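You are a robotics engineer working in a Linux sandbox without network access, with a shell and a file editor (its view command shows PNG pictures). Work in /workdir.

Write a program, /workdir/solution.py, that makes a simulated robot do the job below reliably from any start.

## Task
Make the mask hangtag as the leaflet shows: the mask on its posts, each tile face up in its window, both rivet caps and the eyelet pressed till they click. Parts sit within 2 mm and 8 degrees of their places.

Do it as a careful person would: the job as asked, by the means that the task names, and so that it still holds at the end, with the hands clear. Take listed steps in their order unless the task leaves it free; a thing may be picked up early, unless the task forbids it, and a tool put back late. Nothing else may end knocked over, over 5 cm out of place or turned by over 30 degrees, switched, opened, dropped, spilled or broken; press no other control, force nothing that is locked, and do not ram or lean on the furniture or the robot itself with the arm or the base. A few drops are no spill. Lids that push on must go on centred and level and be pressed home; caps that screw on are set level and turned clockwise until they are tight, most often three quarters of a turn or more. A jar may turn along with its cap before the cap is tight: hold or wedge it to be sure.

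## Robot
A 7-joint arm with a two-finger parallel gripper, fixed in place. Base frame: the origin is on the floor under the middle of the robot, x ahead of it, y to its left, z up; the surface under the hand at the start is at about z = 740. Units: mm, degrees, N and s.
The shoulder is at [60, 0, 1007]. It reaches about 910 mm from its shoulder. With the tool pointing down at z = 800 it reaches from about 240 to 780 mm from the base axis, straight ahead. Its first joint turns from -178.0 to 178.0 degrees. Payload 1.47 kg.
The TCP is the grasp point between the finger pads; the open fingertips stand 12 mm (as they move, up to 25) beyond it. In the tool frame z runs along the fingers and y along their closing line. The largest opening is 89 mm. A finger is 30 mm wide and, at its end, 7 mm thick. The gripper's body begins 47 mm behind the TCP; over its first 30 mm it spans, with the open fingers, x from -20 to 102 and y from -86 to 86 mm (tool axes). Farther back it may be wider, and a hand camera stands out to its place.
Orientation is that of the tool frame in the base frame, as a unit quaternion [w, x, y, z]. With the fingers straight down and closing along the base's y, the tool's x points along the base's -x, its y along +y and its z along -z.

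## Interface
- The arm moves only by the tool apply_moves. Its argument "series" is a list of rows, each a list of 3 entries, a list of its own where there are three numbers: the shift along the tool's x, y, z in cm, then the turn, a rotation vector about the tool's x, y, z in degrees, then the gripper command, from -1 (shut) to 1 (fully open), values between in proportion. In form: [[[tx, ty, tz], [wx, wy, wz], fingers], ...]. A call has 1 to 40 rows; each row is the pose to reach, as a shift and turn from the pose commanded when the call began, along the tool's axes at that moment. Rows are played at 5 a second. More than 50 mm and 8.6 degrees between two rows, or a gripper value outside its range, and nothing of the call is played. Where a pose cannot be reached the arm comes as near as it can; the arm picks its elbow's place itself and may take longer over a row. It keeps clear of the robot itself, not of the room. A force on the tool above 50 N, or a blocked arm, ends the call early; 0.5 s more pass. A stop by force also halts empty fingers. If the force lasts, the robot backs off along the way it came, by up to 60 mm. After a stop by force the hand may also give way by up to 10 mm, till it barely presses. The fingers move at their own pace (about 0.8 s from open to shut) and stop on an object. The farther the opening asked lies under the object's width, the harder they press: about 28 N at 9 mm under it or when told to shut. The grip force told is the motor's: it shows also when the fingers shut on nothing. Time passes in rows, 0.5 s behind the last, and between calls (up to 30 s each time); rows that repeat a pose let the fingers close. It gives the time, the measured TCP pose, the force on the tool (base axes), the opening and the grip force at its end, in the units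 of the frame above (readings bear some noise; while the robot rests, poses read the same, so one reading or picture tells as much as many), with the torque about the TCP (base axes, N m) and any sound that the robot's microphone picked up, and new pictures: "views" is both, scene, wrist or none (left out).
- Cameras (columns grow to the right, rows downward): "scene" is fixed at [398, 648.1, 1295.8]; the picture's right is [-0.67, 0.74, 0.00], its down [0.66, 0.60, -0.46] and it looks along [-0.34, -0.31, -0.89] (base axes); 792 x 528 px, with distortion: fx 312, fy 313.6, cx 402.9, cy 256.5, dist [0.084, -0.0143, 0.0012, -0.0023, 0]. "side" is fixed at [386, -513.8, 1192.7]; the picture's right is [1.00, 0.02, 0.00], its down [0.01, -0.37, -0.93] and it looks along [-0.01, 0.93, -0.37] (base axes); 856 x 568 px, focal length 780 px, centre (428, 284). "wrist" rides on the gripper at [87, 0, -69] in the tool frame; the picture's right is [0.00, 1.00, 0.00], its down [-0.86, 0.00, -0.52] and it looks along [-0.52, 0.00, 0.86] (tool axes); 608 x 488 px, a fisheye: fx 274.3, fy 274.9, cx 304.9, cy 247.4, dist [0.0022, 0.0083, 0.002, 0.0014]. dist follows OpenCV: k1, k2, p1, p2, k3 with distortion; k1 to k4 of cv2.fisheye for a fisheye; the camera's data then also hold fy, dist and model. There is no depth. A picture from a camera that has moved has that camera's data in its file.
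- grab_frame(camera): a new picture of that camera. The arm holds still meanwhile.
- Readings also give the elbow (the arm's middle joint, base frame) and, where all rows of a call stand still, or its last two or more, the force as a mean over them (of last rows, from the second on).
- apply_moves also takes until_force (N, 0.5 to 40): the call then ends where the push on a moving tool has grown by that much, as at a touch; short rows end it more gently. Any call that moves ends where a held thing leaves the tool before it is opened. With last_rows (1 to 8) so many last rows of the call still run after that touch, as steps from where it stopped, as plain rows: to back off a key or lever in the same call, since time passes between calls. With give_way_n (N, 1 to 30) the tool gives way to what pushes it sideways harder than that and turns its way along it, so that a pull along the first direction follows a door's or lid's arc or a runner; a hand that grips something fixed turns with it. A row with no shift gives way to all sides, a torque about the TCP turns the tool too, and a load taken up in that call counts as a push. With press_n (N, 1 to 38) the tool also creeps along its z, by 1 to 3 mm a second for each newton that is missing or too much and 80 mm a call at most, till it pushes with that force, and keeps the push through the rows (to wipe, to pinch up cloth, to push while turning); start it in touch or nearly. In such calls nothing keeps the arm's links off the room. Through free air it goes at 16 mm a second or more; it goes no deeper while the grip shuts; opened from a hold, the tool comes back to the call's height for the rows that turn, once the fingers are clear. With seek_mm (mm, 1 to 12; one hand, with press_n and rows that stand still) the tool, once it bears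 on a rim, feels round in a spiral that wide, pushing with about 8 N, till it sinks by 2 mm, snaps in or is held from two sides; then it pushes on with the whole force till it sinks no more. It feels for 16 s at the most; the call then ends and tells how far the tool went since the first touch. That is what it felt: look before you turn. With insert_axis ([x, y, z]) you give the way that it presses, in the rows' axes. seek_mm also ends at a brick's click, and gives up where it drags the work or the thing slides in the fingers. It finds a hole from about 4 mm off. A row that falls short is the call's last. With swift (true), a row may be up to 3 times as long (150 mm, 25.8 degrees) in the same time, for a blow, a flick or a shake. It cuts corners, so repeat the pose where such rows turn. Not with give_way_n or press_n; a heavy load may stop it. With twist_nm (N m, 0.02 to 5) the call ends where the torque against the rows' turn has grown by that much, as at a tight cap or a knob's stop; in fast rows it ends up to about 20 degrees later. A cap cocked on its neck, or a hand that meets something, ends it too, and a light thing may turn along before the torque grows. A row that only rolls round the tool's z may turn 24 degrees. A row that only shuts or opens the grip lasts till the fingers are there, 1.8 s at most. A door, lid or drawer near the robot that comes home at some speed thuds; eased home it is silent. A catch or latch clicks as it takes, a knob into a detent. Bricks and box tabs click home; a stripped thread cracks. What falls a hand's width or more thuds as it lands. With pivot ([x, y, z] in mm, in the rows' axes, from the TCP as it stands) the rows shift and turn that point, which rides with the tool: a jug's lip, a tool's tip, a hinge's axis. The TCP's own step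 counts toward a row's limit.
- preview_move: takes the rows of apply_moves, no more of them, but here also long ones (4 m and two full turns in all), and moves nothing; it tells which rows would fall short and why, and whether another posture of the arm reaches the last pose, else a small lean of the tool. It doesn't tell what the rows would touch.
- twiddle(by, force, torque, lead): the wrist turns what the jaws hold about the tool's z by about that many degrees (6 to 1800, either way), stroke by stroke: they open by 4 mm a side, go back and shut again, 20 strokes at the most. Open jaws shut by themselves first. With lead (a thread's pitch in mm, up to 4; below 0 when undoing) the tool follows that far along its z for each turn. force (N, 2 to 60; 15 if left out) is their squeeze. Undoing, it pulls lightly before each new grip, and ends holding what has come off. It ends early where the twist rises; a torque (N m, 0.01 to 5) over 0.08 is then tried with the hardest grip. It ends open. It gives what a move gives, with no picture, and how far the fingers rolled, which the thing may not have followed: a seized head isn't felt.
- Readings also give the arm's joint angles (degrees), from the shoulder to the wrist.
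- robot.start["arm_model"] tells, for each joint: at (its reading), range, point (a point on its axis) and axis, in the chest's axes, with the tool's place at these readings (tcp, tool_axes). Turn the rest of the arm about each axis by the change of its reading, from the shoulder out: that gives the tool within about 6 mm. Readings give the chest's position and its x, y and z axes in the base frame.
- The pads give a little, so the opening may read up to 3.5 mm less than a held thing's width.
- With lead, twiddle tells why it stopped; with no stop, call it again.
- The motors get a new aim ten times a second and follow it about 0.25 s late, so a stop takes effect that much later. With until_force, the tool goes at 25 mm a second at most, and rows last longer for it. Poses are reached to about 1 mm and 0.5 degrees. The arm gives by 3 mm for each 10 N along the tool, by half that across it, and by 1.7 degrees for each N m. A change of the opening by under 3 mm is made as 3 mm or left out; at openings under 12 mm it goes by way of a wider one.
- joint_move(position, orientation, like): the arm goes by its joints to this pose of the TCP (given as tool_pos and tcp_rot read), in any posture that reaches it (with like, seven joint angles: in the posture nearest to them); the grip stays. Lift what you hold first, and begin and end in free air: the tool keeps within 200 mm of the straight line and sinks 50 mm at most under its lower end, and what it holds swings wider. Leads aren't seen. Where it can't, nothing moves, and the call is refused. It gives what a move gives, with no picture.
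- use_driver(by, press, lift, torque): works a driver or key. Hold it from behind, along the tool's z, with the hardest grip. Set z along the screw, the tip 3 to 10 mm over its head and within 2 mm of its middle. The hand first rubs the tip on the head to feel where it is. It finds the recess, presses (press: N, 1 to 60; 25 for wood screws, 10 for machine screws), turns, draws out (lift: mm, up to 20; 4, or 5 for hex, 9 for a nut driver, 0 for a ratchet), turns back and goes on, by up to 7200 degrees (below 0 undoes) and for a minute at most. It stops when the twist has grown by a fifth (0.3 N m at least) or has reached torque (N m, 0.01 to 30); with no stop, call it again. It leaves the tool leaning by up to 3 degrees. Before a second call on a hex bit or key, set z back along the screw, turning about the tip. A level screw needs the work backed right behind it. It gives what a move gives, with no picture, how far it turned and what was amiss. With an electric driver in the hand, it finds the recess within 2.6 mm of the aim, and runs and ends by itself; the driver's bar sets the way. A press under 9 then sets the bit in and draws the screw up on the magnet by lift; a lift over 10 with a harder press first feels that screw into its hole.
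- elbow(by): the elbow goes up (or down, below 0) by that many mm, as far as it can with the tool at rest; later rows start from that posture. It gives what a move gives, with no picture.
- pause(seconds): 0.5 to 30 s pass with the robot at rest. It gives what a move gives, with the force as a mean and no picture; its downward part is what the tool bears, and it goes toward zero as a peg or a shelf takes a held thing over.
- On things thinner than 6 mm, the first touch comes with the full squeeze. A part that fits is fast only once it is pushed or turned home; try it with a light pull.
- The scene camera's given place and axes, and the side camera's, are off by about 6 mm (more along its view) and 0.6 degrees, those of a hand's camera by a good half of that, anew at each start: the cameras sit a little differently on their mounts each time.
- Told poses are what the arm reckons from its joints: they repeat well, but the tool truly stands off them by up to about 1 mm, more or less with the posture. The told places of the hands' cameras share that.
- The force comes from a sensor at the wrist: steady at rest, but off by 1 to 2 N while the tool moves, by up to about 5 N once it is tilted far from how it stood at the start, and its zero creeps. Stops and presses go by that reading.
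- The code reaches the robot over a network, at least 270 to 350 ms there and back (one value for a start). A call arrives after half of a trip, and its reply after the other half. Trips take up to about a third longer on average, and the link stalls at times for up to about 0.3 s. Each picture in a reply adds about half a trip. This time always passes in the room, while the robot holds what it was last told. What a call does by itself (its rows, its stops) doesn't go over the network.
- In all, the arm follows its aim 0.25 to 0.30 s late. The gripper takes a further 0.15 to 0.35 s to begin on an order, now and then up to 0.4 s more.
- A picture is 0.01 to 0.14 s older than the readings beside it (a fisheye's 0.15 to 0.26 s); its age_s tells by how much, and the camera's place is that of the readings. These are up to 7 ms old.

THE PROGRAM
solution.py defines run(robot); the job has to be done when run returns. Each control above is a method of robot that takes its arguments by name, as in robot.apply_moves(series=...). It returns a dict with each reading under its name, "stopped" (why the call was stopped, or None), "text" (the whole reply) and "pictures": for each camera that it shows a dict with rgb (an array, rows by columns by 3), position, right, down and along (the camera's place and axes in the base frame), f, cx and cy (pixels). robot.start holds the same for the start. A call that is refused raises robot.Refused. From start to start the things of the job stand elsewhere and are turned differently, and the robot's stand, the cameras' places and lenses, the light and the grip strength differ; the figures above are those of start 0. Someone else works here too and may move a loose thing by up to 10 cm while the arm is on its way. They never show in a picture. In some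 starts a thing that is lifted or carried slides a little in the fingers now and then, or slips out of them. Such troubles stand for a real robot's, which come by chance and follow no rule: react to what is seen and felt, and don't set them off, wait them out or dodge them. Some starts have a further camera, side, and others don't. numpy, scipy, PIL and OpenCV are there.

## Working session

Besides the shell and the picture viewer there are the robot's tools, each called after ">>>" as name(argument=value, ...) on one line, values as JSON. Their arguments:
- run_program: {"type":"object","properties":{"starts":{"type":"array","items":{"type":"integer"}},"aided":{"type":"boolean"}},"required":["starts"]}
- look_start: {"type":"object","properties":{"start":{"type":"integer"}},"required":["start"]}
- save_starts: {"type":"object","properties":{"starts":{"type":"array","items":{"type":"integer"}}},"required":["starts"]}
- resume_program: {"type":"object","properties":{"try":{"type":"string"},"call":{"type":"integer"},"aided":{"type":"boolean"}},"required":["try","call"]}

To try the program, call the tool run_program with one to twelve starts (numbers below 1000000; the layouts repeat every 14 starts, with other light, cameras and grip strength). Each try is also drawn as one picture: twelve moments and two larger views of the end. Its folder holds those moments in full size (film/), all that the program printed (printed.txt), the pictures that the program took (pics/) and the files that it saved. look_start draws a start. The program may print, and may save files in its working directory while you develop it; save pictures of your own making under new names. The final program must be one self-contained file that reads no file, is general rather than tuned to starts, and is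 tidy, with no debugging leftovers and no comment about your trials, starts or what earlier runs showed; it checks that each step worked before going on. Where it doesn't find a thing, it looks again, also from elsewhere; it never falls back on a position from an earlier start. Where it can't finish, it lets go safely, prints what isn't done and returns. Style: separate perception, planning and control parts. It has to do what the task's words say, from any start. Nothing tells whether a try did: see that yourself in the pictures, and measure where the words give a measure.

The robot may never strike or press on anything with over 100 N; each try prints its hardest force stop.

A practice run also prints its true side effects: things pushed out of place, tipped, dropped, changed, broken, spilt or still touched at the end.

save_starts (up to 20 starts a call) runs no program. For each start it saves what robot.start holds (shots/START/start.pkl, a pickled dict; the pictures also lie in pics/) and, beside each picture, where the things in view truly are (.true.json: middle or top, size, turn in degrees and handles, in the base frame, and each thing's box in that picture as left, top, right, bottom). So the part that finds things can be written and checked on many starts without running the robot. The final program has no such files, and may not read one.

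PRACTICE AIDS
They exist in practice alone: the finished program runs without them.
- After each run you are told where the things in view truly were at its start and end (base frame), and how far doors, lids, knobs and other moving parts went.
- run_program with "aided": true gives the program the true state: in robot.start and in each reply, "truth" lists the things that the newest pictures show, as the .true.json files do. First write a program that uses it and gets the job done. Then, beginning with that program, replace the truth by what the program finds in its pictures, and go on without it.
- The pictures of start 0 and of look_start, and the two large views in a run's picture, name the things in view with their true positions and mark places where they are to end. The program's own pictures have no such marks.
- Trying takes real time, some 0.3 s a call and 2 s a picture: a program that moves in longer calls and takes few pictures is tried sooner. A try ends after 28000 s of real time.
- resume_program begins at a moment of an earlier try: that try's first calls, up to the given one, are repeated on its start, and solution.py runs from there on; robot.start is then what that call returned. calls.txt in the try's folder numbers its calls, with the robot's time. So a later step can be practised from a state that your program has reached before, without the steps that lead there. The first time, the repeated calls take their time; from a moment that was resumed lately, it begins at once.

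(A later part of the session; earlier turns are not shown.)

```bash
                upright = apart(stance.pos, rows[-1].pos) < 5
                rows += self._rows(stance, rows[-1], min(step, 20.0) if upright else step) + [stance]
        rows = rows[1:] + rows[-1:]
        while len(rows) > 40 or np.ptp([row.heading for row in rows] + [self.stance.heading]) > 160:
            self._play(rows[:20])
            rows = rows[20:]
        self._play(rows, "wrist" if look else "none")

    def touch(self, stance, force):
        """Go straight toward a stance until something pushes back; tell whether it did."""
        step = max(1.0, np.linalg.norm(stance.pos - self.stance.pos) / 38)
        return self._play(self._rows(stance, self.stance, max(step, 2.0)) + [stance], until_force=force)

    def press(self, force, seek=None):
        """Push straight down, first feeling round for a hole if asked; tell whether the feeling ended by itself."""
        options = {"seek_mm": seek} if seek else {}
        return self._play([self.stance] * (2 if seek else 8), press_n=force,
                          insert_axis=(-self.aim.axes[2]).tolist(), **options)

    def set_fingers(self, opening):
        self.load, self.opening = 0.0, opening
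        self._play([self.stance] * 5)

    def grip(self, width):
        """Shut the fingers on a part of this width."""
        self.set_fingers(0.0)
        if abs(self.width - width) > 2.5:
            raise Mishap(f"the fingers closed to {self.width:.0f} mm, not to {width:.0f} mm")
        self.load = width

    @property
    def twisted(self):
        return abs(self.reply["joint angles"][2]) > 20

    def untwist(self):
        """Bring the elbow back on top, with the hand where it is."""
        x, y, z, w = Rotation.from_matrix(self.stance.pose.axes).as_quat()
        like = [bearing_of(self.stance.pos), 15, 0, 120, 0, 45, self.stance.roll]
        try:
            self.reply = self.robot.joint_move(position=self.stance.pos.tolist(), orientation=[w, x, y, z], like=like)
        except self.robot.Refused:
            return
        self.aim = self.stance.pose
        if self.reply["stopped"]:
            self._take_stock(self.stance.heading)
            raise Mishap(self.reply["stopped"])
E
cat > src/5_job.py <<'E'


# =============================================================================
# The job
# =============================================================================

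TABLE_HEIGHT = 740.0        # roughly; a touch on the tag tells it exactly


class Stuck(Exception):
    """The work cannot go on."""


def sight_tag(arm):
    """Find the tag from afar, looking round if need be."""
    for bearing in (None, 45, 0, -45, 90):
        if bearing is not None:
            arm.move(Stance.at(SHOULDER + direction(bearing) * 400, bearing - 90), look=True)
        pose = spot_tag(arm.view(), TABLE_HEIGHT + TAG_OVER_TABLE)
        if pose is not None:
            yield pose


def set_up(arm):
    """Find the tag, calibrate the wrist camera on it and feel its height."""
    for rough in sight_tag(arm):
        views, seen = [], []
        for roll in np.array([130, 65, 0, -65, -130]) * (1 if arm.stance.roll > 0 else -1):
            heading = bearing_of(rough.pos) - 180 - roll
            arm.move(Stance.at(rough.pos + direction(heading) * 30 + UP * 90, heading), look=True)
            view = arm.view()
            pose = measure_tag(view, rough, rough=True)
            if pose is not None:
                views.append(view)
                seen.append(pose)
            if len(views) == 3:
                break
        else:
            continue
        mount, tag = calibrate(views, seen)
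        over = Stance.at(tag.place((0, 30, tip_reach(20) + 20)), tag.yaw - 90)
        arm.opening = 20.0
        arm.move(over.raised(40), over)
        if not arm.touch(over.raised(-40), 2.5):
            raise Stuck("the fingertips did not meet the tag where it was seen")
        rise = arm.pose.pos[2] - tip_reach(20) - tag.pos[2]
        arm.mount_error = mount.shifted(views[0].told.axes.T @ (UP * rise))
        say('tag', tag.pos + UP * rise, 'mount', arm.mount_error.pos)  #DBG
        arm.robot.log[0]['cal'] = (arm.mount_error.pos, arm.mount_error.axes, tag.pos + UP * rise, tag.yaw)  #DBG
        return Bench(tag.shifted(UP * rise), [View(v.picture, v.tool, v.opening, arm.mount_error) for v in views])
    raise Stuck("the tag was not found")


class Assembly:
    """Carries out the leaflet's steps."""

    def __init__(self, arm, bench):
        self.arm, self.bench = arm, bench
        self.last_place = bench.tag.pos     # where the part in work was last seen or held

    def travel(self, goal, opening=None):
        """Go to a stance, with the fingers opening on the way if asked, and take a picture there."""
        arm, bench = self.arm, self.bench
        if opening is not None:
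            arm.move(arm.stance.raised(max(0.0, bench.table + CRUISE - arm.stance.pos[2])))
            arm.opening = opening
            if arm.twisted:
                arm.move(in_the_open(bench, arm.stance, bench.table + 120))
                arm.untwist()
        arm.move(*route(bench, arm.stance, goal), step=35.0 if arm.load else 45.0, look=True)
        return arm.view()

    def survey(self):
        """Look over the table until the whole kit has been seen."""
        for stance in survey_stances(self.bench):
            self.bench.observe(self.travel(stance, FULL_OPENING))
            if all(len(self.bench.known(part)) >= self.bench.needed(part) for part in KINDS):
                break
        for seen in self.bench.loose: say(seen.part.name, seen.pose.pos, round(seen.pose.yaw), '%.2f' % seen.score)  #DBG

    def find(self, part):
        for stance in search_stances(self.bench, self.last_place):
            if self.bench.known(part):
                break
            self.bench.observe(self.travel(stance, FULL_OPENING))
        if not self.bench.known(part):
            raise Stuck(f"no {part.name} was found lying face up")
        return self.bench.nearest(part, self.bench.tag)

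    def pick(self, step):
        """Take the step's part; give the planned carry and the part's pose in the hand."""
        arm, bench, part = self.arm, self.bench, step.part
        sighting = self.find(part)
        self.last_place = sighting.pose.pos
        carry = plan_carry(bench, step, sighting)
        if carry is None:
            bench.forget(sighting)
            raise Mishap("there is no way to take it where it lies")
        grasp = carry.grasp
        say('plan', 'seat' if carry.to_seat else 'shift', 'cost %.1f grip %d pitch %d tip %.1f spare %.1f rolls %d %d' % (carry.cost, grasp.grip, grasp.pitch, grasp.tip, grasp.spare, grasp.stance(sighting.pose).roll, grasp.stance(carry.goal).roll), sighting.pose.pos, carry.goal.pos)  #DBG
        view = self.travel(grasp.stance(sighting.pose).raised(45), grasp.opening)
        bench.forget(sighting)
        bench.observe(view)
        sighting = recognise(view, part, sighting.pose, 8, 10)
        if sighting is None:
            raise Mishap("it no longer lies where it was seen")
        bench.note(sighting)
        pose = sighting.pose
        if finger_gap(grasp, pose, near_to(bench.obstacles(sighting), pose)) < 0.5:
            raise Mishap("something lies in the fingers' way")
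        stance = grasp.stance(pose)
        bench.forget(sighting)
        arm.move(stance.raised(45), stance.raised(part.height + 4 - grasp.tip))
        if arm.touch(stance, 4.0):
            say('touched at', arm.pose.pos - stance.pos)  #DBG
            if arm.pose.pos[2] > stance.pos[2] + 3:
                raise Mishap("the fingers came down on something")
            arm.move(arm.stance.raised(1.5))
        arm.grip(grasp.width)
        held = arm.pose.inverse() @ pose
        square = stance.pose.inverse() @ pose
        return carry, Pose(np.array([held.pos[0], square.pos[1], held.pos[2]]), square.axes)

    def stance_for(self, goal, held):
        """The stance that brings the held part to a pose."""
        stance = self.arm.stance
        heading = stance.heading + wrap(goal.yaw - (stance.pose @ held).yaw)
        return Stance.at(goal.pos - hand_axes(heading, self.pitch) @ held.pos, heading, self.pitch)

    def lay_down(self, part, goal, held):
        """Set the held part down on the table."""
        stance = self.stance_for(goal, held)
        self.travel(stance.raised(22))
        self.arm.touch(stance.raised(-4), 3.0)
        self.release(14.0)
        self.last_place = goal.pos
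        self.bench.note(Sighting(part, goal, 0.0))

    def release(self, spare):
        self.arm.set_fingers(self.arm.width + spare)
        self.arm.move(self.arm.stance.raised(16))

    def insert(self, step, goal, held):
        """Bring the held part down into its seat, feeling for it if it meets the rim."""
        arm, bench, part = self.arm, self.bench, step.part
        turned = Pose.flat((0, 0, 0), goal.yaw - bench.seat(step).yaw)
        for width in (3, 5):
            above = self.stance_for(bench.seat(step) @ turned, held).raised(step.entry + 9)
            view = self.travel(above) if width == 3 else (arm.move(arm.stance.raised(8), above, look=True) or arm.view())
            bench.update_tag(view, [(arm.pose @ held).place(part.hull)])
            pose = measure_held(view, part, arm.pose @ held)
            if pose is None:
                raise Mishap("it has shifted in the fingers")
            held = arm.pose.inverse() @ pose
            seated = self.stance_for(bench.seat(step) @ turned, held)
            arm.move(seated.raised(step.entry + 2.5), step=4.0)
            arm.touch(seated.raised(-2), 3.0)
            say('touch', arm.pose.pos - seated.pos)  #DBG
            if arm.pose.pos[2] - seated.pos[2] < 0.55 * step.entry:
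                return
            found = arm.press(6.0, seek=width)
            say('seek', found, arm.pose.pos - seated.pos)  #DBG
            if found or arm.pose.pos[2] - seated.pos[2] < 0.55 * step.entry:
                return
        raise Mishap("it does not go into its seat")

    def press_home(self, step):
        """Push on a cap or the eyelet with the shut fingertips."""
        arm, bench = self.arm, self.bench
        top = bench.seat(step).pos + UP * step.part.height
        heading, pitch = arm.stance.heading, self.pitch
        axes = hand_axes(heading, pitch)
        stance = Stance.at(top - axes @ (np.sign(pitch) * 11, 0, tip_reach(0)), heading, pitch)
        arm.move(stance.raised(14))
        arm.set_fingers(0.0)
        arm.touch(stance.raised(-3), 3.0)
        say('top touch', arm.pose.pos - stance.pos)  #DBG
        arm.press(30.0)
        say('top press', arm.pose.pos - stance.pos, arm.clicks)  #DBG
        arm.move(stance.raised(14))

    def check(self, step):
        """Look whether a step's part is in its seat."""
        view = self.travel(self.arm.stance.raised(self.bench.table + 85 - self.arm.stance.pos[2]), 60.0)
        self.bench.update_tag(view, [self.bench.seat(step).place(step.part.hull)])
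        if self.bench.is_seated(view, step):
            return True
        self.bench.observe(view)
        return False

    def attempt(self, step):
        """Make one carry for a step; tell whether the step is done by it."""
        arm = self.arm
        carry, held = self.pick(step)
        self.held, self.pitch = held, carry.grasp.pitch
        if not carry.to_seat:
            self.lay_down(step.part, carry.goal, held)
            return False
        clicks = arm.clicks
        self.insert(step, carry.goal, held)
        self.last_place = self.bench.seat(step).pos
        if step.clicks and arm.clicks == clicks:
            arm.press(15.0)
            say('grip press', arm.pose.pos, arm.clicks - clicks)  #DBG
        self.release(RELEASE)
        if step.clicks and arm.clicks == clicks:
            self.press_home(step)
        return self.check(step) and (arm.clicks > clicks or not step.clicks)

    def recover(self, step):
        """Free the hand after a mishap."""
        arm, bench = self.arm, self.bench
        if arm.load and arm.width > arm.load - 4:
            spot = next(free_spots(bench, step.part, arm.pose.pos), None)
            if spot is not None:
                heading = bearing_of(spot) - 180
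                self.lay_down(step.part, Pose.flat(spot, (arm.pose @ self.held).yaw + heading - arm.stance.heading), self.held)
                return
        if arm.load:
            self.last_place = arm.pose.pos
        elif arm.opening == 0:
            self.release(8.0)
        arm.load = 0.0

    def carry_out(self, step):
        say('=====', step.name); self.arm.robot.tag = step.name  #DBG
        trouble = None
        for _ in range(12):
            try:
                if trouble:
                    trouble = None
                    self.recover(step)
                if self.attempt(step):
                    self.bench.finish(step)
                    return
            except Mishap as mishap:
                print(f"{step.name}: {mishap}; trying again")
                trouble = mishap
        raise Stuck(f"the {step.name} could not be fitted")


def run(robot):
    arm = Arm(robot)
    work = Assembly(arm, set_up(arm))
    work.survey()
    for step in STEPS:
        work.carry_out(step)
E
python3 - <<'E'
s=open('/workdir/src/1_geometry.py').read().replace('import copy\n','import copy\nimport itertools\n'); open('/workdir/src/1_geometry.py','w').write(s)
s=open('/workdir/src/2_perception.py').read()
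s=s.replace("self.tool, self.opening = tool, opening","self.picture, self.tool, self.opening = picture, tool, opening")
s=s.replace('''    def floor(self, point):''','''    def nearest(self, part, pose):
        return min(self.known(part), key=lambda seen: apart(seen.pose.pos, pose.pos), default=None)

    def floor(self, point):''')
open('/workdir/src/2_perception.py','w').write(s)
E
cat > dev/spy.py <<'E'

import pickle,time
np.set_printoptions(precision=1,suppress=True,linewidth=200)
class Spy:
    def __init__(s,robot): s.r=robot; s.start=robot.start; s.Refused=robot.Refused; s.log=[dict(robot.start,call='start',kw={})]; s.tag=''
    def __getattr__(s,name):
        f=getattr(s.r,name)
        def call(**kw):
            rep=f(**kw); d={k:v for k,v in rep.items() if k not in('scene','wrist','side')}; d.update(call=name,kw=kw,tag=s.tag); s.log.append(d)
            x=[l for l in rep['text'].split('\n') if l.startswith(('heard','out of','the tool went')) or l.startswith('stopped') and 'as much as was asked' not in l]
            if x: say('   ',[l[:110] for l in x],rep['width'])
            return rep
        return call
    def save(s):
        for d in s.log:
            for k in('scene','wrist','side'): d.pop(k,None)
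        pickle.dump(s.log,open('log.pkl','wb'))
SPY=[]
def say(*a):
    with open('notes.txt','a') as f: print(len(SPY[0].log)-1,*a,file=f)
_run=run
_print=print
def print(*a,**k):
    if 'file' not in k: say('>>>',*a)
    _print(*a,**k)
def run(robot):
    spy=Spy(robot); SPY.append(spy)
    try: (globals().get('work') or _run)(spy)
    finally: spy.save()
E
cat > build.sh <<'E'
#!/bin/bash
cd /workdir
if [ "$1" = final ]; then cat src/*.py | grep -v '#DBG' > solution.py; else cat src/*.py dev/spy.py $2 > solution.py; fi
python3 -m py_compile solution.py && wc -l solution.py
E
chmod +x build.sh; ./build.sh dev; sed -i 's#^exec(.*#def say(*a): print(*a)\nexec("".join(open(f).read() for f in sorted(glob.glob("/workdir/src/*.py"))))#' dev/lib.py
cat > dev/t6.py <<'E'
import sys; sys.path.insert(0,'dev')
from lib import *
for r in RUNS:
    tag,T,V=data(r,('survey',)); B=Bench(tag,[v for _,v in V]); t0=time.time()
    for _,v in V: B.observe(v)
    t1=time.time(); line=[]
    bad=[s.part.name for s in B.loose if not any(p is s.part and apart(P.pos,s.pose.pos)<5 for p,P in T)]
    for st in STEPS:
        s=B.nearest(st.part,B.tag)
        if s is None: line.append(st.name+' MISSING'); continue
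        c=plan_carry(B,st,s)
        while c and not c.to_seat:
            line.append('[shift %s p%d r%d>%d c%.0f]'%(st.name[:6],c.grasp.pitch,c.grasp.stance(s.pose).roll,c.grasp.stance(c.goal).roll,c.cost)); B.forget(s); s=Sighting(st.part,c.goal,0); B.note(s); c=plan_carry(B,st,s)
            if len(line)>20: break
        line.append('%s %.0f%s'%(st.name[:3],c.cost,' p%d r%d'%(c.grasp.pitch,c.grasp.stance(c.goal).roll) if c.grasp.pitch else '') if c else st.name+' NONE')
        B.forget(s); B.finish(st)
    print(r,bad,'%.1f %.1f'%(t1-t0,time.time()-t1),', '.join(line),flush=True)
E
timeout 570 python3 dev/t6.py
```

```text
1408 solution.py
007_start1 [] 5.6 2.4 mas 0, upp 0, [shift lower  p-14 r-32>-22 c13], low 0, rou 0, ova 4, squ 0, tri 0, arc 0, obl 0, eye 1
007_start2 [] 5.7 0.5 mas 0, upp 4, low 0, rou 0, ova 0, squ 0, tri 0, arc 0, obl 0, eye 1
008_start4 [] 6.3 0.4 mas 0, upp 0, low 0, rou 0, ova 1, squ 0, tri 0, [shift arched p0 r62>-13 c6], arc 0, obl 0, eye 3 p6 r86
008_start5 [] 4.6 0.4 mas 0, upp 0, low 0, rou 0, ova 0, squ 0, tri 0, [shift arched p0 r67>-21 c6], arc 0, obl 0, eye 1
008_start6 [] 5.0 0.3 mas 0, upp 3, low 0, rou 0, ova 0, squ 0, tri 0, arc 0, obl 4, eye 1
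008_start7 [] 6.2 0.8 mas 0, upp 0, low 0, rou 0, ova 0, squ 0, tri 0, [shift arched p-20 r15>-20 c15], arc 0, obl 1, eye 1
008_start8 [] 6.9 0.7 mas 0, upp 0, low 0, rou 0, ova 0, squ 0, tri 0, arc 1, obl 0, eye 4 p-6 r56
008_start9 [] 7.0 0.6 mas 0, upp 0, low 3 p-6 r33, rou 0, ova 0, squ 0, tri 0, arc 0, obl 0, eye 4 p-6 r-58
008_start10 [] 8.3 0.7 mas 0, upp 0, low 0, rou 0, ova 0, squ 0, tri 0, [shift arched p-26 r-7>-13 c17], arc 0, obl 0, eye 4 p-6 r-58
008_start11 [] 4.9 0.3 mas 0, upp 0, low 0, rou 0, ova 0, squ 0, tri 0, arc 5, obl 0, eye 1
008_start12 [] 8.2 0.7 mas 0, upp 0, low 0, rou 3, ova 0, squ 0, tri 0, arc 2, obl 0, eye 1
008_start13 [] 7.8 0.7 mas 0, upp 0, low 0, rou 0, ova 0, squ 3, tri 0, arc 0, obl 6, eye 1
008_start14 [] 4.5 0.3 mas 0, upp 0, low 0, rou 0, ova 0, squ 0, tri 0, arc 3, obl 0, eye 1
```

>>> run_program(starts=[1,10], aided=true)

```text
start 1: the program crashed; ended at 702 s after 279 calls; force stops 0; side effects: none; picture: runs/009_start1/film.png
truly, at the start (base frame, mm): chipboard mask middle [246.0, 624.0, 756.0], turned -40.0 degrees; round tile middle [433.0, 330.0, 745.0], turned -129.0 degrees; square tile middle [528.0, 287.0, 745.0], turned -116.0 degrees; oval tile middle [537.0, 375.0, 745.0], turned 36.0 degrees; oblong tile middle [214.0, 344.0, 745.0], turned -114.0 degrees; arched tile middle [262.0, 515.0, 745.0], turned -82.0 degrees; triangular tile middle [343.0, 203.0, 745.0], turned -96.0 degrees; rivet cap middle [388.0, 319.0, 745.0], turned -125.0 degrees; rivet cap middle [285.0, 716.0, 745.0], turned 1.0 degrees; eyelet middle [183.0, 535.0, 745.0], turned 137.0 degrees; jumbo hangtag middle [357.0, 456.0, 757.0], turned -45.0 degrees
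truly, at the end (base frame, mm): chipboard mask middle [313.0, 441.0, 757.0], turned -45.0 degrees; round tile middle [421.0, 472.0, 757.0], turned -37.0 degrees; square tile middle [402.0, 452.0, 757.0], turned -45.0 degrees; oval tile middle [382.0, 432.0, 757.0], turned -45.0 degrees; oblong tile middle [362.0, 413.0, 757.0], turned 135.0 degrees; arched tile middle [342.0, 393.0, 757.0], turned -45.0 degrees; triangular tile middle [325.0, 374.0, 757.0], turned -45.0 degrees; rivet cap middle [334.0, 462.0, 764.0], turned 37.0 degrees; rivet cap middle [290.0, 418.0, 764.0], turned 120.0 degrees; eyelet middle [420.0, 520.0, 755.0], turned -90.0 degrees; jumbo hangtag middle [357.0, 457.0, 757.0], turned -45.0 degrees; hangtag leaflet middle [637.0, 569.0, 873.0], turned -30.0 degrees
round tile: it does not go into its seat; trying again
eyelet: it no longer lies where it was seen; trying again
eyelet: it no longer lies where it was seen; trying again
eyelet: it no longer lies where it was seen; trying again
eyelet: it no longer lies where it was seen; trying again
eyelet: the fingers closed to 0 mm, not to 20 mm; trying again
eyelet: the fingers closed to 0 mm, not to 20 mm; trying again
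eyelet: it no longer lies where it was seen; trying again
eyelet: the fingers closed to 0 mm, not to 20 mm; trying again
eyelet: it no longer lies where it was seen; trying again
eyelet: it no longer lies where it was seen; trying again
eyelet: it no longer lies where it was seen; trying again
Traceback (most recent call last):
  File "solution.py", line 1407, in run
    try: (globals().get('work') or _run)(spy)
         ~~~~~~~~~~~~~~~~~~~~~~~~~~~~~~~^^^^^
  File "solution.py", line 1379, in run
    work.carry_out(step)
    ~~~~~~~~~~~~~~^^^^^^
  File "solution.py", line 1371, in carry_out
    raise Stuck(f"the {step.name} could not be fitted")
<run_path>.Stuck: the eyelet could not be fitted

start 10: the program crashed; ended at 631 s after 265 calls; force stops 0; side effects: none; picture: runs/009_start10/film.png
truly, at the start (base frame, mm): chipboard mask middle [389.0, 615.0, 756.0], turned -45.0 degrees; round tile middle [392.0, 499.0, 745.0], turned -38.0 degrees; square tile middle [669.0, 248.0, 745.0], turned -142.0 degrees; oval tile middle [352.0, 341.0, 745.0], turned -116.0 degrees; oblong tile middle [553.0, 158.0, 745.0], turned 145.0 degrees; arched tile middle [799.0, 315.0, 745.0], turned -150.0 degrees; triangular tile middle [588.0, 280.0, 745.0], turned -93.0 degrees; rivet cap middle [463.0, 260.0, 745.0], turned -30.0 degrees; rivet cap middle [308.0, 502.0, 745.0], turned 171.0 degrees; eyelet middle [282.0, 455.0, 745.0], turned -73.0 degrees; jumbo hangtag middle [498.0, 456.0, 757.0], turned -45.0 degrees
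truly, at the end (base frame, mm): chipboard mask middle [455.0, 440.0, 757.0], turned -45.0 degrees; round tile middle [563.0, 471.0, 757.0], turned -52.0 degrees; square tile middle [543.0, 451.0, 757.0], turned -45.0 degrees; oval tile middle [524.0, 431.0, 757.0], turned 135.0 degrees; oblong tile middle [503.0, 412.0, 757.0], turned 135.0 degrees; arched tile middle [484.0, 392.0, 757.0], turned -45.0 degrees; triangular tile middle [466.0, 374.0, 757.0], turned -45.0 degrees; rivet cap middle [432.0, 418.0, 764.0], turned 30.0 degrees; rivet cap middle [475.0, 461.0, 764.0], turned -158.0 degrees; eyelet middle [562.0, 519.0, 755.0], turned 43.0 degrees; wooden hand grip middle [8.0, 897.0, 771.0], turned 47.0 degrees; knurled nut middle [92.0, 940.0, 748.0], turned -45.0 degrees; knurled nut middle [49.0, 983.0, 748.0], turned -45.0 degrees; knurled nut middle [134.0, 983.0, 748.0], turned -45.0 degrees; knurled nut middle [92.0, 1025.0, 748.0], turned -45.0 degrees; plain steel roller middle [-114.0, 997.0, 762.0], turned 135.0 degrees
Traceback (most recent call last):
  File "solution.py", line 1407, in run
    try: (globals().get('work') or _run)(spy)
         ~~~~~~~~~~~~~~~~~~~~~~~~~~~~~~~^^^^^
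  File "solution.py", line 1379, in run
    work.carry_out(step)
    ~~~~~~~~~~~~~~^^^^^^
  File "solution.py", line 1365, in carry_out
    if self.attempt(step):
       ~~~~~~~~~~~~^^^^^^
  File "solution.py", line 1326, in attempt
    carry, held = self.pick(step)
                  ~~~~~~~~~^^^^^^
  File "solution.py", line 1225, in pick
    sighting = self.find(part)
  File "solution.py", line 1219, in find
    raise Stuck(f"no {part.name} was found lying face up")
<run_path>.Stuck: no eyelet was found lying face up
```

```bash
cd /workdir; d=$(ls -d runs/*_start1 | tail -1); cut -c1-190 $d/notes.txt
```

```text
5 tag [356.9 456.7 754.6] mount [ 1.   0.8 10. ]
23 mask [246.3 624.8 753.9] -41 0.77
23 arched tile [261.9 515.9 739.7] -82 0.79
23 rivet cap [286.  716.  739.7] 0 0.95
23 eyelet [182.8 535.6 739.5] 0 0.99
23 oblong tile [213.9 345.2 739.8] 66 0.83
23 triangular tile [340.1 204.4 739.8] 24 0.56
23 rivet cap [387.7 320.4 739.6] 0 0.93
23 round tile [433.1 331.6 739.7] 0 0.74
23 oval tile [537.9 376.2 739.7] 36 0.90
23 square tile [528.4 288.5 739.7] -26 0.96
23 ===== mask
23 plan seat cost 0.3 grip 270 pitch 0 tip -1.0 spare 14.0 rolls 23 15 [246.3 624.8 753.9] [313.1 441.6 754.6]
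29 held [-0.  -0.8  2.4] yaw -0.3 358 0.94 free [-0.4 -0.8  2.8] [ 0.2 -3.7  0.3] 372
31 touch [0.3 0.  0.8]
35 seated? mask [-0.1  0.1  0.5] yaw 0.0 tilt 0.2 374 0.98
35 ===== upper rivet cap
35 plan seat cost 0.1 grip 150 pitch 0 tip 2.0 spare 14.0 rolls 74 -75 [387.7 320.4 739.6] [333.6 461.7 758.6]
42 held [ 0.1  0.3 -0.1] yaw 0.0 34 0.65 free [ 0.3  0.1 -0.4] [ 3.3 -1.1 -0. ] 36
44 touch [0.4 0.2 0.8]
45     ['heard: snap'] 12.3
45 grip press [333.3 461.9 784. ] 1
51 seated? upper rivet cap [-0.1  0.   0.6] yaw -0.0 tilt 0.8 38 0.73
51 ===== lower rivet cap
51 plan shift cost 12.7 grip 285 pitch -14 tip 1.5 spare 14.0 rolls -32 -22 [285.7 716.3 739.5] [138.5 635.7 739.8]
60 plan seat cost 0.1 grip 195 pitch 0 tip 2.0 spare 14.0 rolls 67 -73 [138.5 635.7 739.8] [289.2 419.2 758.6]
66 held [-0.2  0.4 -0. ] yaw -0.0 36 0.69 free [ 0.2  0.2 -0.4] [ 3.1 -0.4 -0. ] 39
68 touch [0.6 0.4 1.1]
69     ['heard: snap'] 12.0
69 grip press [289.2 419.4 783.7] 1
73 seated? lower rivet cap [-0.1  0.2  0.7] yaw 0.0 tilt 2.0 40 0.77
73 ===== round tile
73 plan seat cost 0.0 grip 150 pitch 0 tip 5.5 spare 14.0 rolls 71 68 [433.6 330.9 739.6] [421.1 471.5 751.4]
78 touched at [ 0.4  1.  -5.8]
81 held [ 0.  -1.  -0.4] yaw -0.0 59 0.92 free [ 0.4 -1.  -0.8] [ 0.3 -0.6  0. ] 61
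83 touch [0.2 0.2 3.2]
84     ['the tool went since the first touch: [-0.6, -2.7, 0.1]'] 20.7
84 seek False [-0.2 -1.8  3.1]
85 held [ 0.1 -0.1 -0.3] yaw -0.0 59 0.92 free [ 0.5 -0.  -0.7] [-0.5 -0.2  0. ] 60
87 touch [-1.2 -1.2  3.5]
88     ['the tool went since the first touch: [2.1, -5.8, 0.0]'] 20.7
88 seek False [ 1.1 -6.8  3.4]
88 >>> round tile: it does not go into its seat; trying again
92 plan seat cost 0.0 grip 75 pitch 0 tip 5.5 spare 14.0 rolls 75 68 [462.1 392.6 740.1] [421.1 471.5 751.4]
98 held [ 0.2 -1.  -0.1] yaw 0.0 58 0.91 free [-0.7 -1.2  0.4] [ 1.1 -1.8 -0. ] 64
100 touch [-2.1  1.1  3.8]
101     ['the tool went since the first touch: [2.2, 0.9, -3.4]', 'stopped in row 2: it sank and bears again, or is held from two sides; the commanded pose is now the measured o'] 20.7
101 seek True [0.3 2.4 0.5]
105 seated? round tile [-0.5  0.1 -0.2] yaw 0.0 tilt 0.7 64 1.00
105 ===== oval tile
105 plan seat cost 4.0 grip 270 pitch 0 tip 5.5 spare 14.0 rolls -87 8 [537.6 375.8 739.7] [381.9 433.  751.1]
111 held [ 0.7 -0.8 -0.1] yaw 0.4 64 1.00 free [ 1.  -0.8 -0.3] [ 0.1  0.2 -0.2] 64
113 touch [0.3 0.3 0.1]
117 seated? oval tile [-0.   0.   0.3] yaw -0.3 tilt 0.3 64 1.00
117 ===== square tile
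117 plan seat cost 0.0 grip 180 pitch 0 tip 5.5 spare 14.0 rolls 57 7 [528.3 288.  739.7] [401.7 452.7 751. ]
123 held [ 1.  -0.4 -0.1] yaw -0.3 64 1.00 free [ 1.5 -0.4 -0.5] [0.2 0.7 0.4] 64
125 touch [ 0.3 -0.1  0. ]
129 seated? square tile [0.1 0.4 0.3] yaw -0.5 tilt 0.5 64 1.00
129 ===== triangular tile
129 plan seat cost 0.0 grip 120 pitch 0 tip 5.5 spare 14.0 rolls 72 39 [340.2 203.6 739.8] [322.5 373.  750.8]
135 held [ 0.8 -0.7 -0.3] yaw -0.3 60 1.00 free [ 1.1 -0.7 -0.7] [-0.4 -0.5  0.2] 60
137 touch [0.4 0.2 3.3]
138     ['the tool went since the first touch: [-0.1, -2.0, 0.3]', 'stopped in row 2: it sank and bears again, or is held from two sides; the commanded pose is now the measured o'] 21.6
138 seek True [ 0.2 -1.5  0.7]
142 seated? triangular tile [ 0.6 -0.2  0.5] yaw 0.2 tilt 0.8 60 1.00
142 ===== arched tile
142 plan seat cost 0.3 grip 270 pitch 0 tip 5.5 spare 14.0 rolls 60 9 [261.5 516.2 739.7] [342.2 392.4 750.9]
148 held [ 0.6 -0.6 -0.1] yaw 0.4 55 1.00 free [ 0.2 -0.8  0.1] [ 1.  -0.8  0.3] 55
150 touch [-0.1  0.3  2.9]
151     ['the tool went since the first touch: [-2.0, -0.4, 0.0]', 'stopped in row 2: it sank and bears again, or is held from two sides; the commanded pose is now the measured o'] 24.0
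151 seek True [-2.1 -0.1  0.3]
155 seated? arched tile [-0.2 -0.5  0.2] yaw 1.0 tilt 0.4 55 1.00
155 ===== oblong tile
155 plan seat cost 0.1 grip 270 pitch 0 tip 5.5 spare 14.0 rolls -89 9 [213.4 343.8 739.8] [360.9 412.5 750.8]
161 held [ 0.7 -0.4 -0. ] yaw -0.7 66 1.00 free [ 0.7 -0.3 -0.1] [-0.7 -0.4  0.1] 66
163 touch [0.3 0.7 2.6]
164     ['the tool went since the first touch: [0.9, 0.4, -2.9]', 'stopped in row 2: it sank and bears again, or is held from two sides; the commanded pose is now the measured o'] 26.1
164 seek True [ 1.3  1.1 -0.2]
168 seated? oblong tile [-0.5  0.8  0.3] yaw 0.1 tilt 1.2 66 1.00
168 ===== eyelet
168 plan seat cost 0.7 grip 180 pitch 0 tip 5.0 spare 14.0 rolls 77 -79 [182.7 535.  739.3] [420.3 520.3 749.2]
174 held [-1.3  0.2 -0.1] yaw -0.0 41 0.59 free [-2.6  0.5  0.9] [-2.9 -2.9  0. ] 39
176 touch [0.3 1.2 4.4]
177     ['the tool went since the first touch: [-0.1, -2.4, -3.0]', 'stopped in row 2: it sank and bears again, or is held from two sides; the commanded pose is now the measured o'] 19.2
177 seek True [ 0.5 -1.3  1.1]
178 grip press [419.2 519.7 779.8] 0
183 top touch [0.2 0.6 2.4]
184     ['heard: snap'] 0.0
184 top press [1.8 2.8 1.2] 3
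187 seated? eyelet [ 1.3 -0.  -1.4] yaw -0.0 tilt 1.3 45 0.64
220 plan seat cost 0.8 grip 315 pitch 0 tip 5.0 spare 14.0 rolls -79 -79 [416.8 517.3 754.4] [419.1 519.  749.1]
224 >>> eyelet: it no longer lies where it was seen; trying again
226 plan seat cost 1.8 grip 315 pitch 0 tip 5.0 spare 14.0 rolls -79 -79 [420.  520.8 754.1] [419.1 519.  749.1]
228 >>> eyelet: it no longer lies where it was seen; trying again
230 plan seat cost 1.7 grip 315 pitch 0 tip 5.0 spare 14.0 rolls -79 -79 [419.9 520.6 754.1] [419.1 519.  749.1]
232 >>> eyelet: it no longer lies where it was seen; trying again
234 plan seat cost 1.8 grip 315 pitch 0 tip 5.0 spare 14.0 rolls -79 -79 [420.1 520.5 754.1] [419.1 519.  749.1]
236 >>> eyelet: it no longer lies where it was seen; trying again
238 plan seat cost 1.7 grip 315 pitch 0 tip 5.0 spare 14.0 rolls -79 -79 [419.9 520.3 754.1] [419.1 519.  749.1]
243 >>> eyelet: the fingers closed to 0 mm, not to 20 mm; trying again
247 plan seat cost 1.7 grip 315 pitch 0 tip 5.0 spare 14.0 rolls -79 -79 [420.  520.5 754.1] [419.1 519.  749.1]
252 >>> eyelet: the fingers closed to 0 mm, not to 20 mm; trying again
256 plan seat cost 1.9 grip 315 pitch 0 tip 5.0 spare 14.0 rolls -79 -79 [420.6 521.  754.1] [419.1 519.  749.1]
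258 >>> eyelet: it no longer lies where it was seen; trying again
260 plan seat cost 2.0 grip 315 pitch 0 tip 5.0 spare 14.0 rolls -79 -79 [420.9 521.1 754.2] [419.1 519.  749.1]
265 >>> eyelet: the fingers closed to 0 mm, not to 20 mm; trying again
269 plan seat cost 1.9 grip 315 pitch 0 tip 5.0 spare 14.0 rolls -79 -79 [420.5 521.2 754.1] [419.1 519.  749.1]
271 >>> eyelet: it no longer lies where it was seen; trying again
273 plan seat cost 2.0 grip 315 pitch 0 tip 5.0 spare 14.0 rolls -79 -79 [420.9 521.3 754.1] [419.1 519.  749.1]
275 >>> eyelet: it no longer lies where it was seen; trying again
277 plan seat cost 1.9 grip 315 pitch 0 tip 5.0 spare 14.0 rolls -79 -79 [420.7 521.1 754.1] [419.1 519.  749.1]
279 >>> eyelet: it no longer lies where it was seen; trying again
```

```bash
cd /workdir; ls; cat build.sh; wc -l src/*.py dev/*.py; cat src/1_geometry.py
```

```text
__pycache__
build.sh
dev
pics
runs
shots
solution.py
src
src_old
start0
v
#!/bin/bash
cd /workdir
if [ "$1" = final ]; then cat src/*.py | grep -v '#DBG' > solution.py; else cat src/*.py dev/spy.py $2 > solution.py; fi
python3 -m py_compile solution.py && wc -l solution.py
  320 src/1_geometry.py
  490 src/2_perception.py
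  198 src/3_planning.py
  124 src/4_control.py
  247 src/5_job.py
   78 dev/ba.py
   37 dev/base.py
   38 dev/cam.py
   29 dev/e1.py
   22 dev/e2.py
   23 dev/e3.py
   59 dev/e4.py
   17 dev/e5.py
   43 dev/e6.py
   23 dev/lib.py
   29 dev/spy.py
   18 dev/t1.py
   18 dev/t2.py
   22 dev/t3.py
    9 dev/t4.py
   11 dev/t5.py
   17 dev/t6.py
   14 dev/truths.py
 1886 total
"""Assemble the mask hangtag in the order that its leaflet shows.

The file has five parts: geometry (the kit and the hand), perception (the wrist
camera), planning (grips and free places), control (the arm) and the job.
Units are mm, degrees and N.
"""
import copy
import itertools
import math
from dataclasses import dataclass, replace

import cv2
import numpy as np
from scipy.ndimage import gaussian_filter1d
from scipy.spatial.transform import Rotation

# =============================================================================
# Geometry
# =============================================================================

UP = np.array([0.0, 0.0, 1.0])


def wrap(angle, period=360.0):
    return (angle + period / 2) % period - period / 2


def unit(vectors):
    return vectors / (np.linalg.norm(vectors, axis=-1, keepdims=True) + 1e-12)


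def direction(yaw):
    return np.array([math.cos(math.radians(yaw)), math.sin(math.radians(yaw)), 0.0])


def turn(vector):
    return Rotation.from_rotvec(vector, degrees=True).as_matrix()


def turn_vector(matrix):
    return Rotation.from_matrix(matrix).as_rotvec(degrees=True)


def lift(points, z=0.0):
    """Flat points as points in space."""
    return np.c_[points, np.full(len(points), z)]


@dataclass(frozen=True, eq=False)
class Pose:
    """A frame: its origin, and its axes as columns."""
    pos: np.ndarray
    axes: np.ndarray

    @staticmethod
    def flat(pos, yaw=0.0):
        return Pose(np.array(pos, float), turn(UP * yaw))

    def __matmul__(self, other):
        return Pose(self.place(other.pos), self.axes @ other.axes)

    def inverse(self):
        return Pose(-self.pos @ self.axes, self.axes.T)

    def place(self, points):
        return np.asarray(points, float) @ self.axes.T + self.pos

    def local(self, points):
        return (np.asarray(points, float) - self.pos) @ self.axes

    def nudged(self, change):
        """Shifted by change[:3] and turned about its origin by change[3:], in outer axes."""
        return Pose(self.pos + change[:3], turn(change[3:]) @ self.axes)

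    def shifted(self, shift):
        return Pose(self.pos + shift, self.axes)

    @property
    def yaw(self):
        return math.degrees(math.atan2(self.axes[1, 0] - self.axes[0, 1],
                                       self.axes[0, 0] + self.axes[1, 1]))

    @property
    def tilt(self):
        return math.degrees(math.acos(min(1.0, self.axes[2, 2])))


def ellipse(width, height, sides=32):
    angle = np.arange(sides) * 2 * math.pi / sides
    return np.c_[width / 2 * np.cos(angle), height / 2 * np.sin(angle)]


def rectangle(width, height):
    return np.array([[-1, -1], [1, -1], [1, 1], [-1, 1]]) * [width / 2, height / 2]


def arch(width, height):
    angle = np.linspace(0, math.pi, 15)
    bow = np.c_[np.cos(angle), np.sin(angle) - 1] * width / 2 + [0, height / 2]
    return np.vstack([rectangle(width, height)[:2], bow])


def blunt_triangle(side, cut):
    corners = np.array([direction(angle)[:2] for angle in (210, 330, 90)]) * side / math.sqrt(3)
    return np.array([corners[k] + (corners[(k + step) % 3] - corners[k]) * cut / side
                     for k in range(3) for step in (-1, 1)])


def bow(start, middle, end):
    """A parabola through three points."""
    return np.polynomial.polynomial.polyval(
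        np.linspace(0, 1, 14), np.polynomial.polynomial.polyfit([0, 0.5, 1], [start, middle, end], 2)).T


def closed(outline):
    return np.vstack([outline, outline[:1]])


def prism(outline, low, high):
    return np.vstack([lift(outline, low), lift(outline, high)])


def inside(outline, point, margin=0.0):
    return cv2.pointPolygonTest(outline.astype(np.float32), (float(point[0]), float(point[1])), True) > -margin


def apart(one, other):
    """The distance between two points, seen from above."""
    return math.hypot(one[0] - other[0], one[1] - other[1])


EDGE, DARK_LINE, LIGHT_LINE = range(3)


class Marks:
    """Points along drawn lines and edges. An edge has its dark side on the left."""

    def __init__(self, curves, z, spacing):
        points, tangents, kinds = [], [], []
        for kind, curve in curves:
            for start, end in zip(curve[:-1], curve[1:]):
                count = max(1, int(np.linalg.norm(end - start) / spacing) - 1)
                for share in (np.arange(count) + 1) / (count + 1):
                    points.append(start + (end - start) * share)
                    tangents.append(unit(end - start))
                    kinds.append(kind)
        self.points, self.tangents, self.kinds = lift(points, z), lift(tangents), np.array(kinds)


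@dataclass(frozen=True, eq=False)
class Part:
    """A kind of part. Its frame lies in the middle of its underside."""
    name: str
    outline: np.ndarray
    height: float
    period: float           # the turn after which it looks the same; 0 if it is round
    tint: tuple             # its colour against the table's, see tints()
    grips: tuple            # the hand's headings, in the part's frame, at which the pads hold it squarely
    tip: float              # how far the fingertips stay above its underside when it is to be fitted
    lines: tuple = ()       # what is drawn on its face
    rings: tuple = ()       # (radius, z) along the profile of a turned part

    @property
    def radius(self):
        return float(np.linalg.norm(self.outline, axis=1).max())

    @property
    def hull(self):
        return prism(self.outline, 0.0, self.height)

    @property
    def turns(self):
        """The turns that leave it the same."""
        return np.arange(0.0, 360.0, self.period or 15.0)

    def span(self, grip):
        """The point midway between the pads in a grip, and the width there."""
        across = direction(grip + 90)
        extent = self.outline @ across[:2]
        return across * (extent.max() + extent.min()) / 2, float(np.ptp(extent))


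def tile(name, outline, period, tint, grips):
    return Part(name, outline, 11.0, period, tint, grips, 5.5,
                tuple((DARK_LINE, closed(outline * scale)) for scale in (0.76, 0.42)))


ROUND = tile("round tile", ellipse(20.8, 20.8), 0, (0.61, 0.08), (0,))
SQUARE = tile("square tile", rectangle(19, 19), 90, (0.18, 0.67), (0,))
OVAL = tile("oval tile", ellipse(26.7, 16.8), 180, (-0.05, -0.10), (0, 90))
OBLONG = tile("oblong tile", rectangle(26.1, 13.95), 180, (-0.45, -0.37), (90, 0))
ARCH = tile("arched tile", arch(24, 17.9), 360, (-0.25, 0.40), (90, 270, 0, 180))
TRIANGLE = tile("triangular tile", blunt_triangle(29.2, 4.1), 120, (0.37, 0.49), (0, 60))
TILES = (ROUND, SQUARE, OVAL, OBLONG, ARCH, TRIANGLE)

MASK_HALF_LINES = (
    ((0, 36.7), (6.6, 33.5), (12.4, 26.8), (15.9, 18.3), (17.8, 9.3), (18, 1.1), (18, -7.6),
     (16.4, -16.3), (13.8, -23.6), (8.6, -31.4), (0, -37)),
    ((18.4, 0.6), (21.4, 1.1), (24.1, -2.9), (24.2, -9.5), (21.4, -15.4), (16.8, -16.9)),
    ((0, -1.3), (5.9, 5.7), (13.5, 5.9), (17.5, 0.3)),
    ((13.4, 6), (11.5, 16.6), (7.8, 28.4)),
    ((0, 8.9), (6.1, 14.8), (12.1, 14.8)),
    ((5.9, 15), (6.3, 27.2)),
    ((0.2, 24.8), (6.3, 27.2)),
    ((0.4, 17), (6.3, 22.2)),
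    ((12.1, 16.9), (16.2, 18.9)),
    ((12.9, 10.9), (17.6, 11.7)),
    ((13.9, 2.3), (9.1, -2.2), (1.5, -3.3), (2.2, -15.1), (4.4, -19.1), (0, -21.2)),
    ((13.5, 0), (12.9, -16.3), (6.2, -31.7)),
    ((0, -25.15), (6.5, -26), (0, -29.5)),
)
MASK_HALF_OUTLINE = np.array([
    (0, -39), (9.5, -32.5), (15, -24), (17.5, -18), (22.5, -16), (25.5, -10), (25.5, -3), (22.5, 2.3),
    (19, 2.5), (19, 9.5), (17, 19), (13.3, 27.5), (7.2, 34.7), (0, 38.7)])
MASK = Part("mask", np.vstack([MASK_HALF_OUTLINE, MASK_HALF_OUTLINE[-2:0:-1] * [-1, 1]]), 4.0, 360,
            (-0.03, -0.13), (90, 270), -1.0,
            tuple((LIGHT_LINE, np.array(line) * [side, 1]) for line in MASK_HALF_LINES for side in (1, -1)))
CAP = Part("rivet cap", ellipse(12.2, 12.2), 10.0, 0, (0.15, 0.62), (0,), 2.0,
           rings=((6.1, 0.4), (6.1, 5.9), (4.55, 8.3), (2.5, 9.6)))
EYELET = Part("eyelet", ellipse(20, 20), 9.0, 0, (0.38, 0.30), (0,), 5.0,
              ((EDGE, closed(ellipse(7.2, 7.2, 20))),), ((9.9, 5.4), (9.9, 8.6)))
KINDS = (MASK,) + TILES + (EYELET, CAP)

# The tag's frame lies in the middle of its face, with y toward the eyelet's hole.
TAG_OVER_TABLE, JIG_OVER_TABLE, REST_OVER_TABLE = 14.8, 9.0, 14.0
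TAG_OUTLINE = np.array([(-1, -1), (1, -1), (1, 1), (1, 1), (-1, 1), (-1, 1)]) * [54.85, 104.85] + np.array(
    [(0, 0), (0, 0), (0, -14.5), (-14.5, 0), (14.5, 0), (0, -14.5)])
JIG_OUTLINE = rectangle(146, 246)
FENCE_OUTLINE = rectangle(132, 232)
REST_OUTLINE = rectangle(95, 115)
WINDOWS = {part: np.array([35.0, 56.0 - 28 * row]) for row, part in enumerate(TILES)}
POSTS = (np.array([-20.05, -13.03]), np.array([-20.05, -74.55]))
POST_HEIGHT, WINDOW_DEPTH, SHANK_LENGTH = 10.5, 3.5, 5.2
MASK_PLACE = np.array([-20.05, -41.75])
EYELET_HOLE = np.array([0.0, 89.0])
TAG_STROKES = (
    np.array([(29.9, 88.3), (30.1, 99.3)]), np.array([(30.6, 88.5), (47, 94.6)]),
    np.array([(30.5, 87.9), (48.6, 77.8)]), np.array([(30.7, 88.3), (19.4, 75.8)]),
    np.array([(30.5, 88.85), (15.5, 83.7)]),
    bow((-30, 44.4), (-44.7, 18.2), (-50, -10.3))[3:], bow((-29.8, 44.2), (-36.2, 21.3), (-40, -2.4))[3:],
    bow((-28, 43.8), (-26.1, 24), (-24.9, 3.1))[3:], bow((-50, -39.2), (-50.2, -71), (-39.55, -98.5)))
TAG_DIAMONDS = [ellipse(8.1, 8.1, 4) + (x, top - 11 * row)
                for x, top, rows in ((-47.05, 87.95, 5), (-37.05, 82.95, 4), (-27, 88, 3), (-17, 83, 3))
                for row in range(rows)]
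TAG_CUTOUTS = [part.outline * (1 + 0.7 / np.ptp(part.outline, axis=0)) + WINDOWS[part] for part in TILES] + [
    ellipse(10.4, 10.4, 16) + EYELET_HOLE]
TAG_MARKS = Marks([(EDGE, closed(shape)) for shape in TAG_CUTOUTS + TAG_DIAMONDS]
                  + [(DARK_LINE, stroke) for stroke in TAG_STROKES], 0.0, 1.8)
FACE_MARKS = {part: Marks(part.lines, part.height, 1.2) for part in KINDS if part.lines}


@dataclass(frozen=True, eq=False)
class Step:
    """A part, its seat in the tag's frame, and how far above that seat it meets the rim or post."""
    name: str
    part: Part
    seat: Pose
    entry: float

    @property
    def clicks(self):
        return self.part in (CAP, EYELET)


STEPS = (
    [Step("mask", MASK, Pose.flat((*MASK_PLACE, 0)), POST_HEIGHT)]
    + [Step(f"{which} rivet cap", CAP, Pose.flat((*post, MASK.height)), POST_HEIGHT - MASK.height)
       for which, post in zip(("upper", "lower"), POSTS)]
    + [Step(part.name, part, Pose.flat((*WINDOWS[part], -WINDOW_DEPTH)), WINDOW_DEPTH)
       for part in (ROUND, OVAL, SQUARE, TRIANGLE, ARCH, OBLONG)]
    + [Step("eyelet", EYELET, Pose.flat((*EYELET_HOLE, -SHANK_LENGTH)), SHANK_LENGTH)])

FINGER_WIDTH, FINGER_THICKNESS = 30.0, 7.0
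FULL_OPENING = 88.8


def tip_reach(opening):
    """How far the fingertips stand beyond the TCP."""
    return float(np.interp(opening, (0, 12, 20, 30, 40, 50, 60, 70, FULL_OPENING),
                           (24.2, 25.1, 25.2, 24.8, 24.1, 22.8, 21.0, 18.8, 12.1)))


def hand_axes(heading, pitch=0.0):
    """Fingers down, the camera looking along heading; pitch swings the fingertips that way."""
    return turn(UP * heading) @ np.diag([-1.0, 1.0, -1.0]) @ turn([0.0, -pitch, 0.0])



SHOULDER = np.array([60.0, 0.0, 1007.0])
WRIST_BEHIND_TCP, WRIST_OFFSET, ARM_STRETCH = 246.7, 76.0, 637.0


def bearing_of(point):
    return math.degrees(math.atan2(point[1] - SHOULDER[1], point[0] - SHOULDER[0]))


@dataclass(frozen=True, eq=False)
class Stance:
    """A pose of the hand. Its heading counts whole turns, as the wrist cannot turn for ever."""
    pos: np.ndarray
    heading: float
    pitch: float = 0.0

    @staticmethod
    def at(pos, heading, pitch=0.0):
        """The stance with this heading that lies within the wrist's range."""
        middle = bearing_of(pos) - 180
        return Stance(np.array(pos, float), middle + wrap(heading - middle), pitch)

    @property
    def pose(self):
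        return Pose(self.pos, hand_axes(self.heading, self.pitch))

    @property
    def roll(self):
        """The angle of the arm's last joint, with the elbow up."""
        return bearing_of(self.pos) - 180 - self.heading

    def raised(self, height):
        return replace(self, pos=self.pos + UP * height)
```

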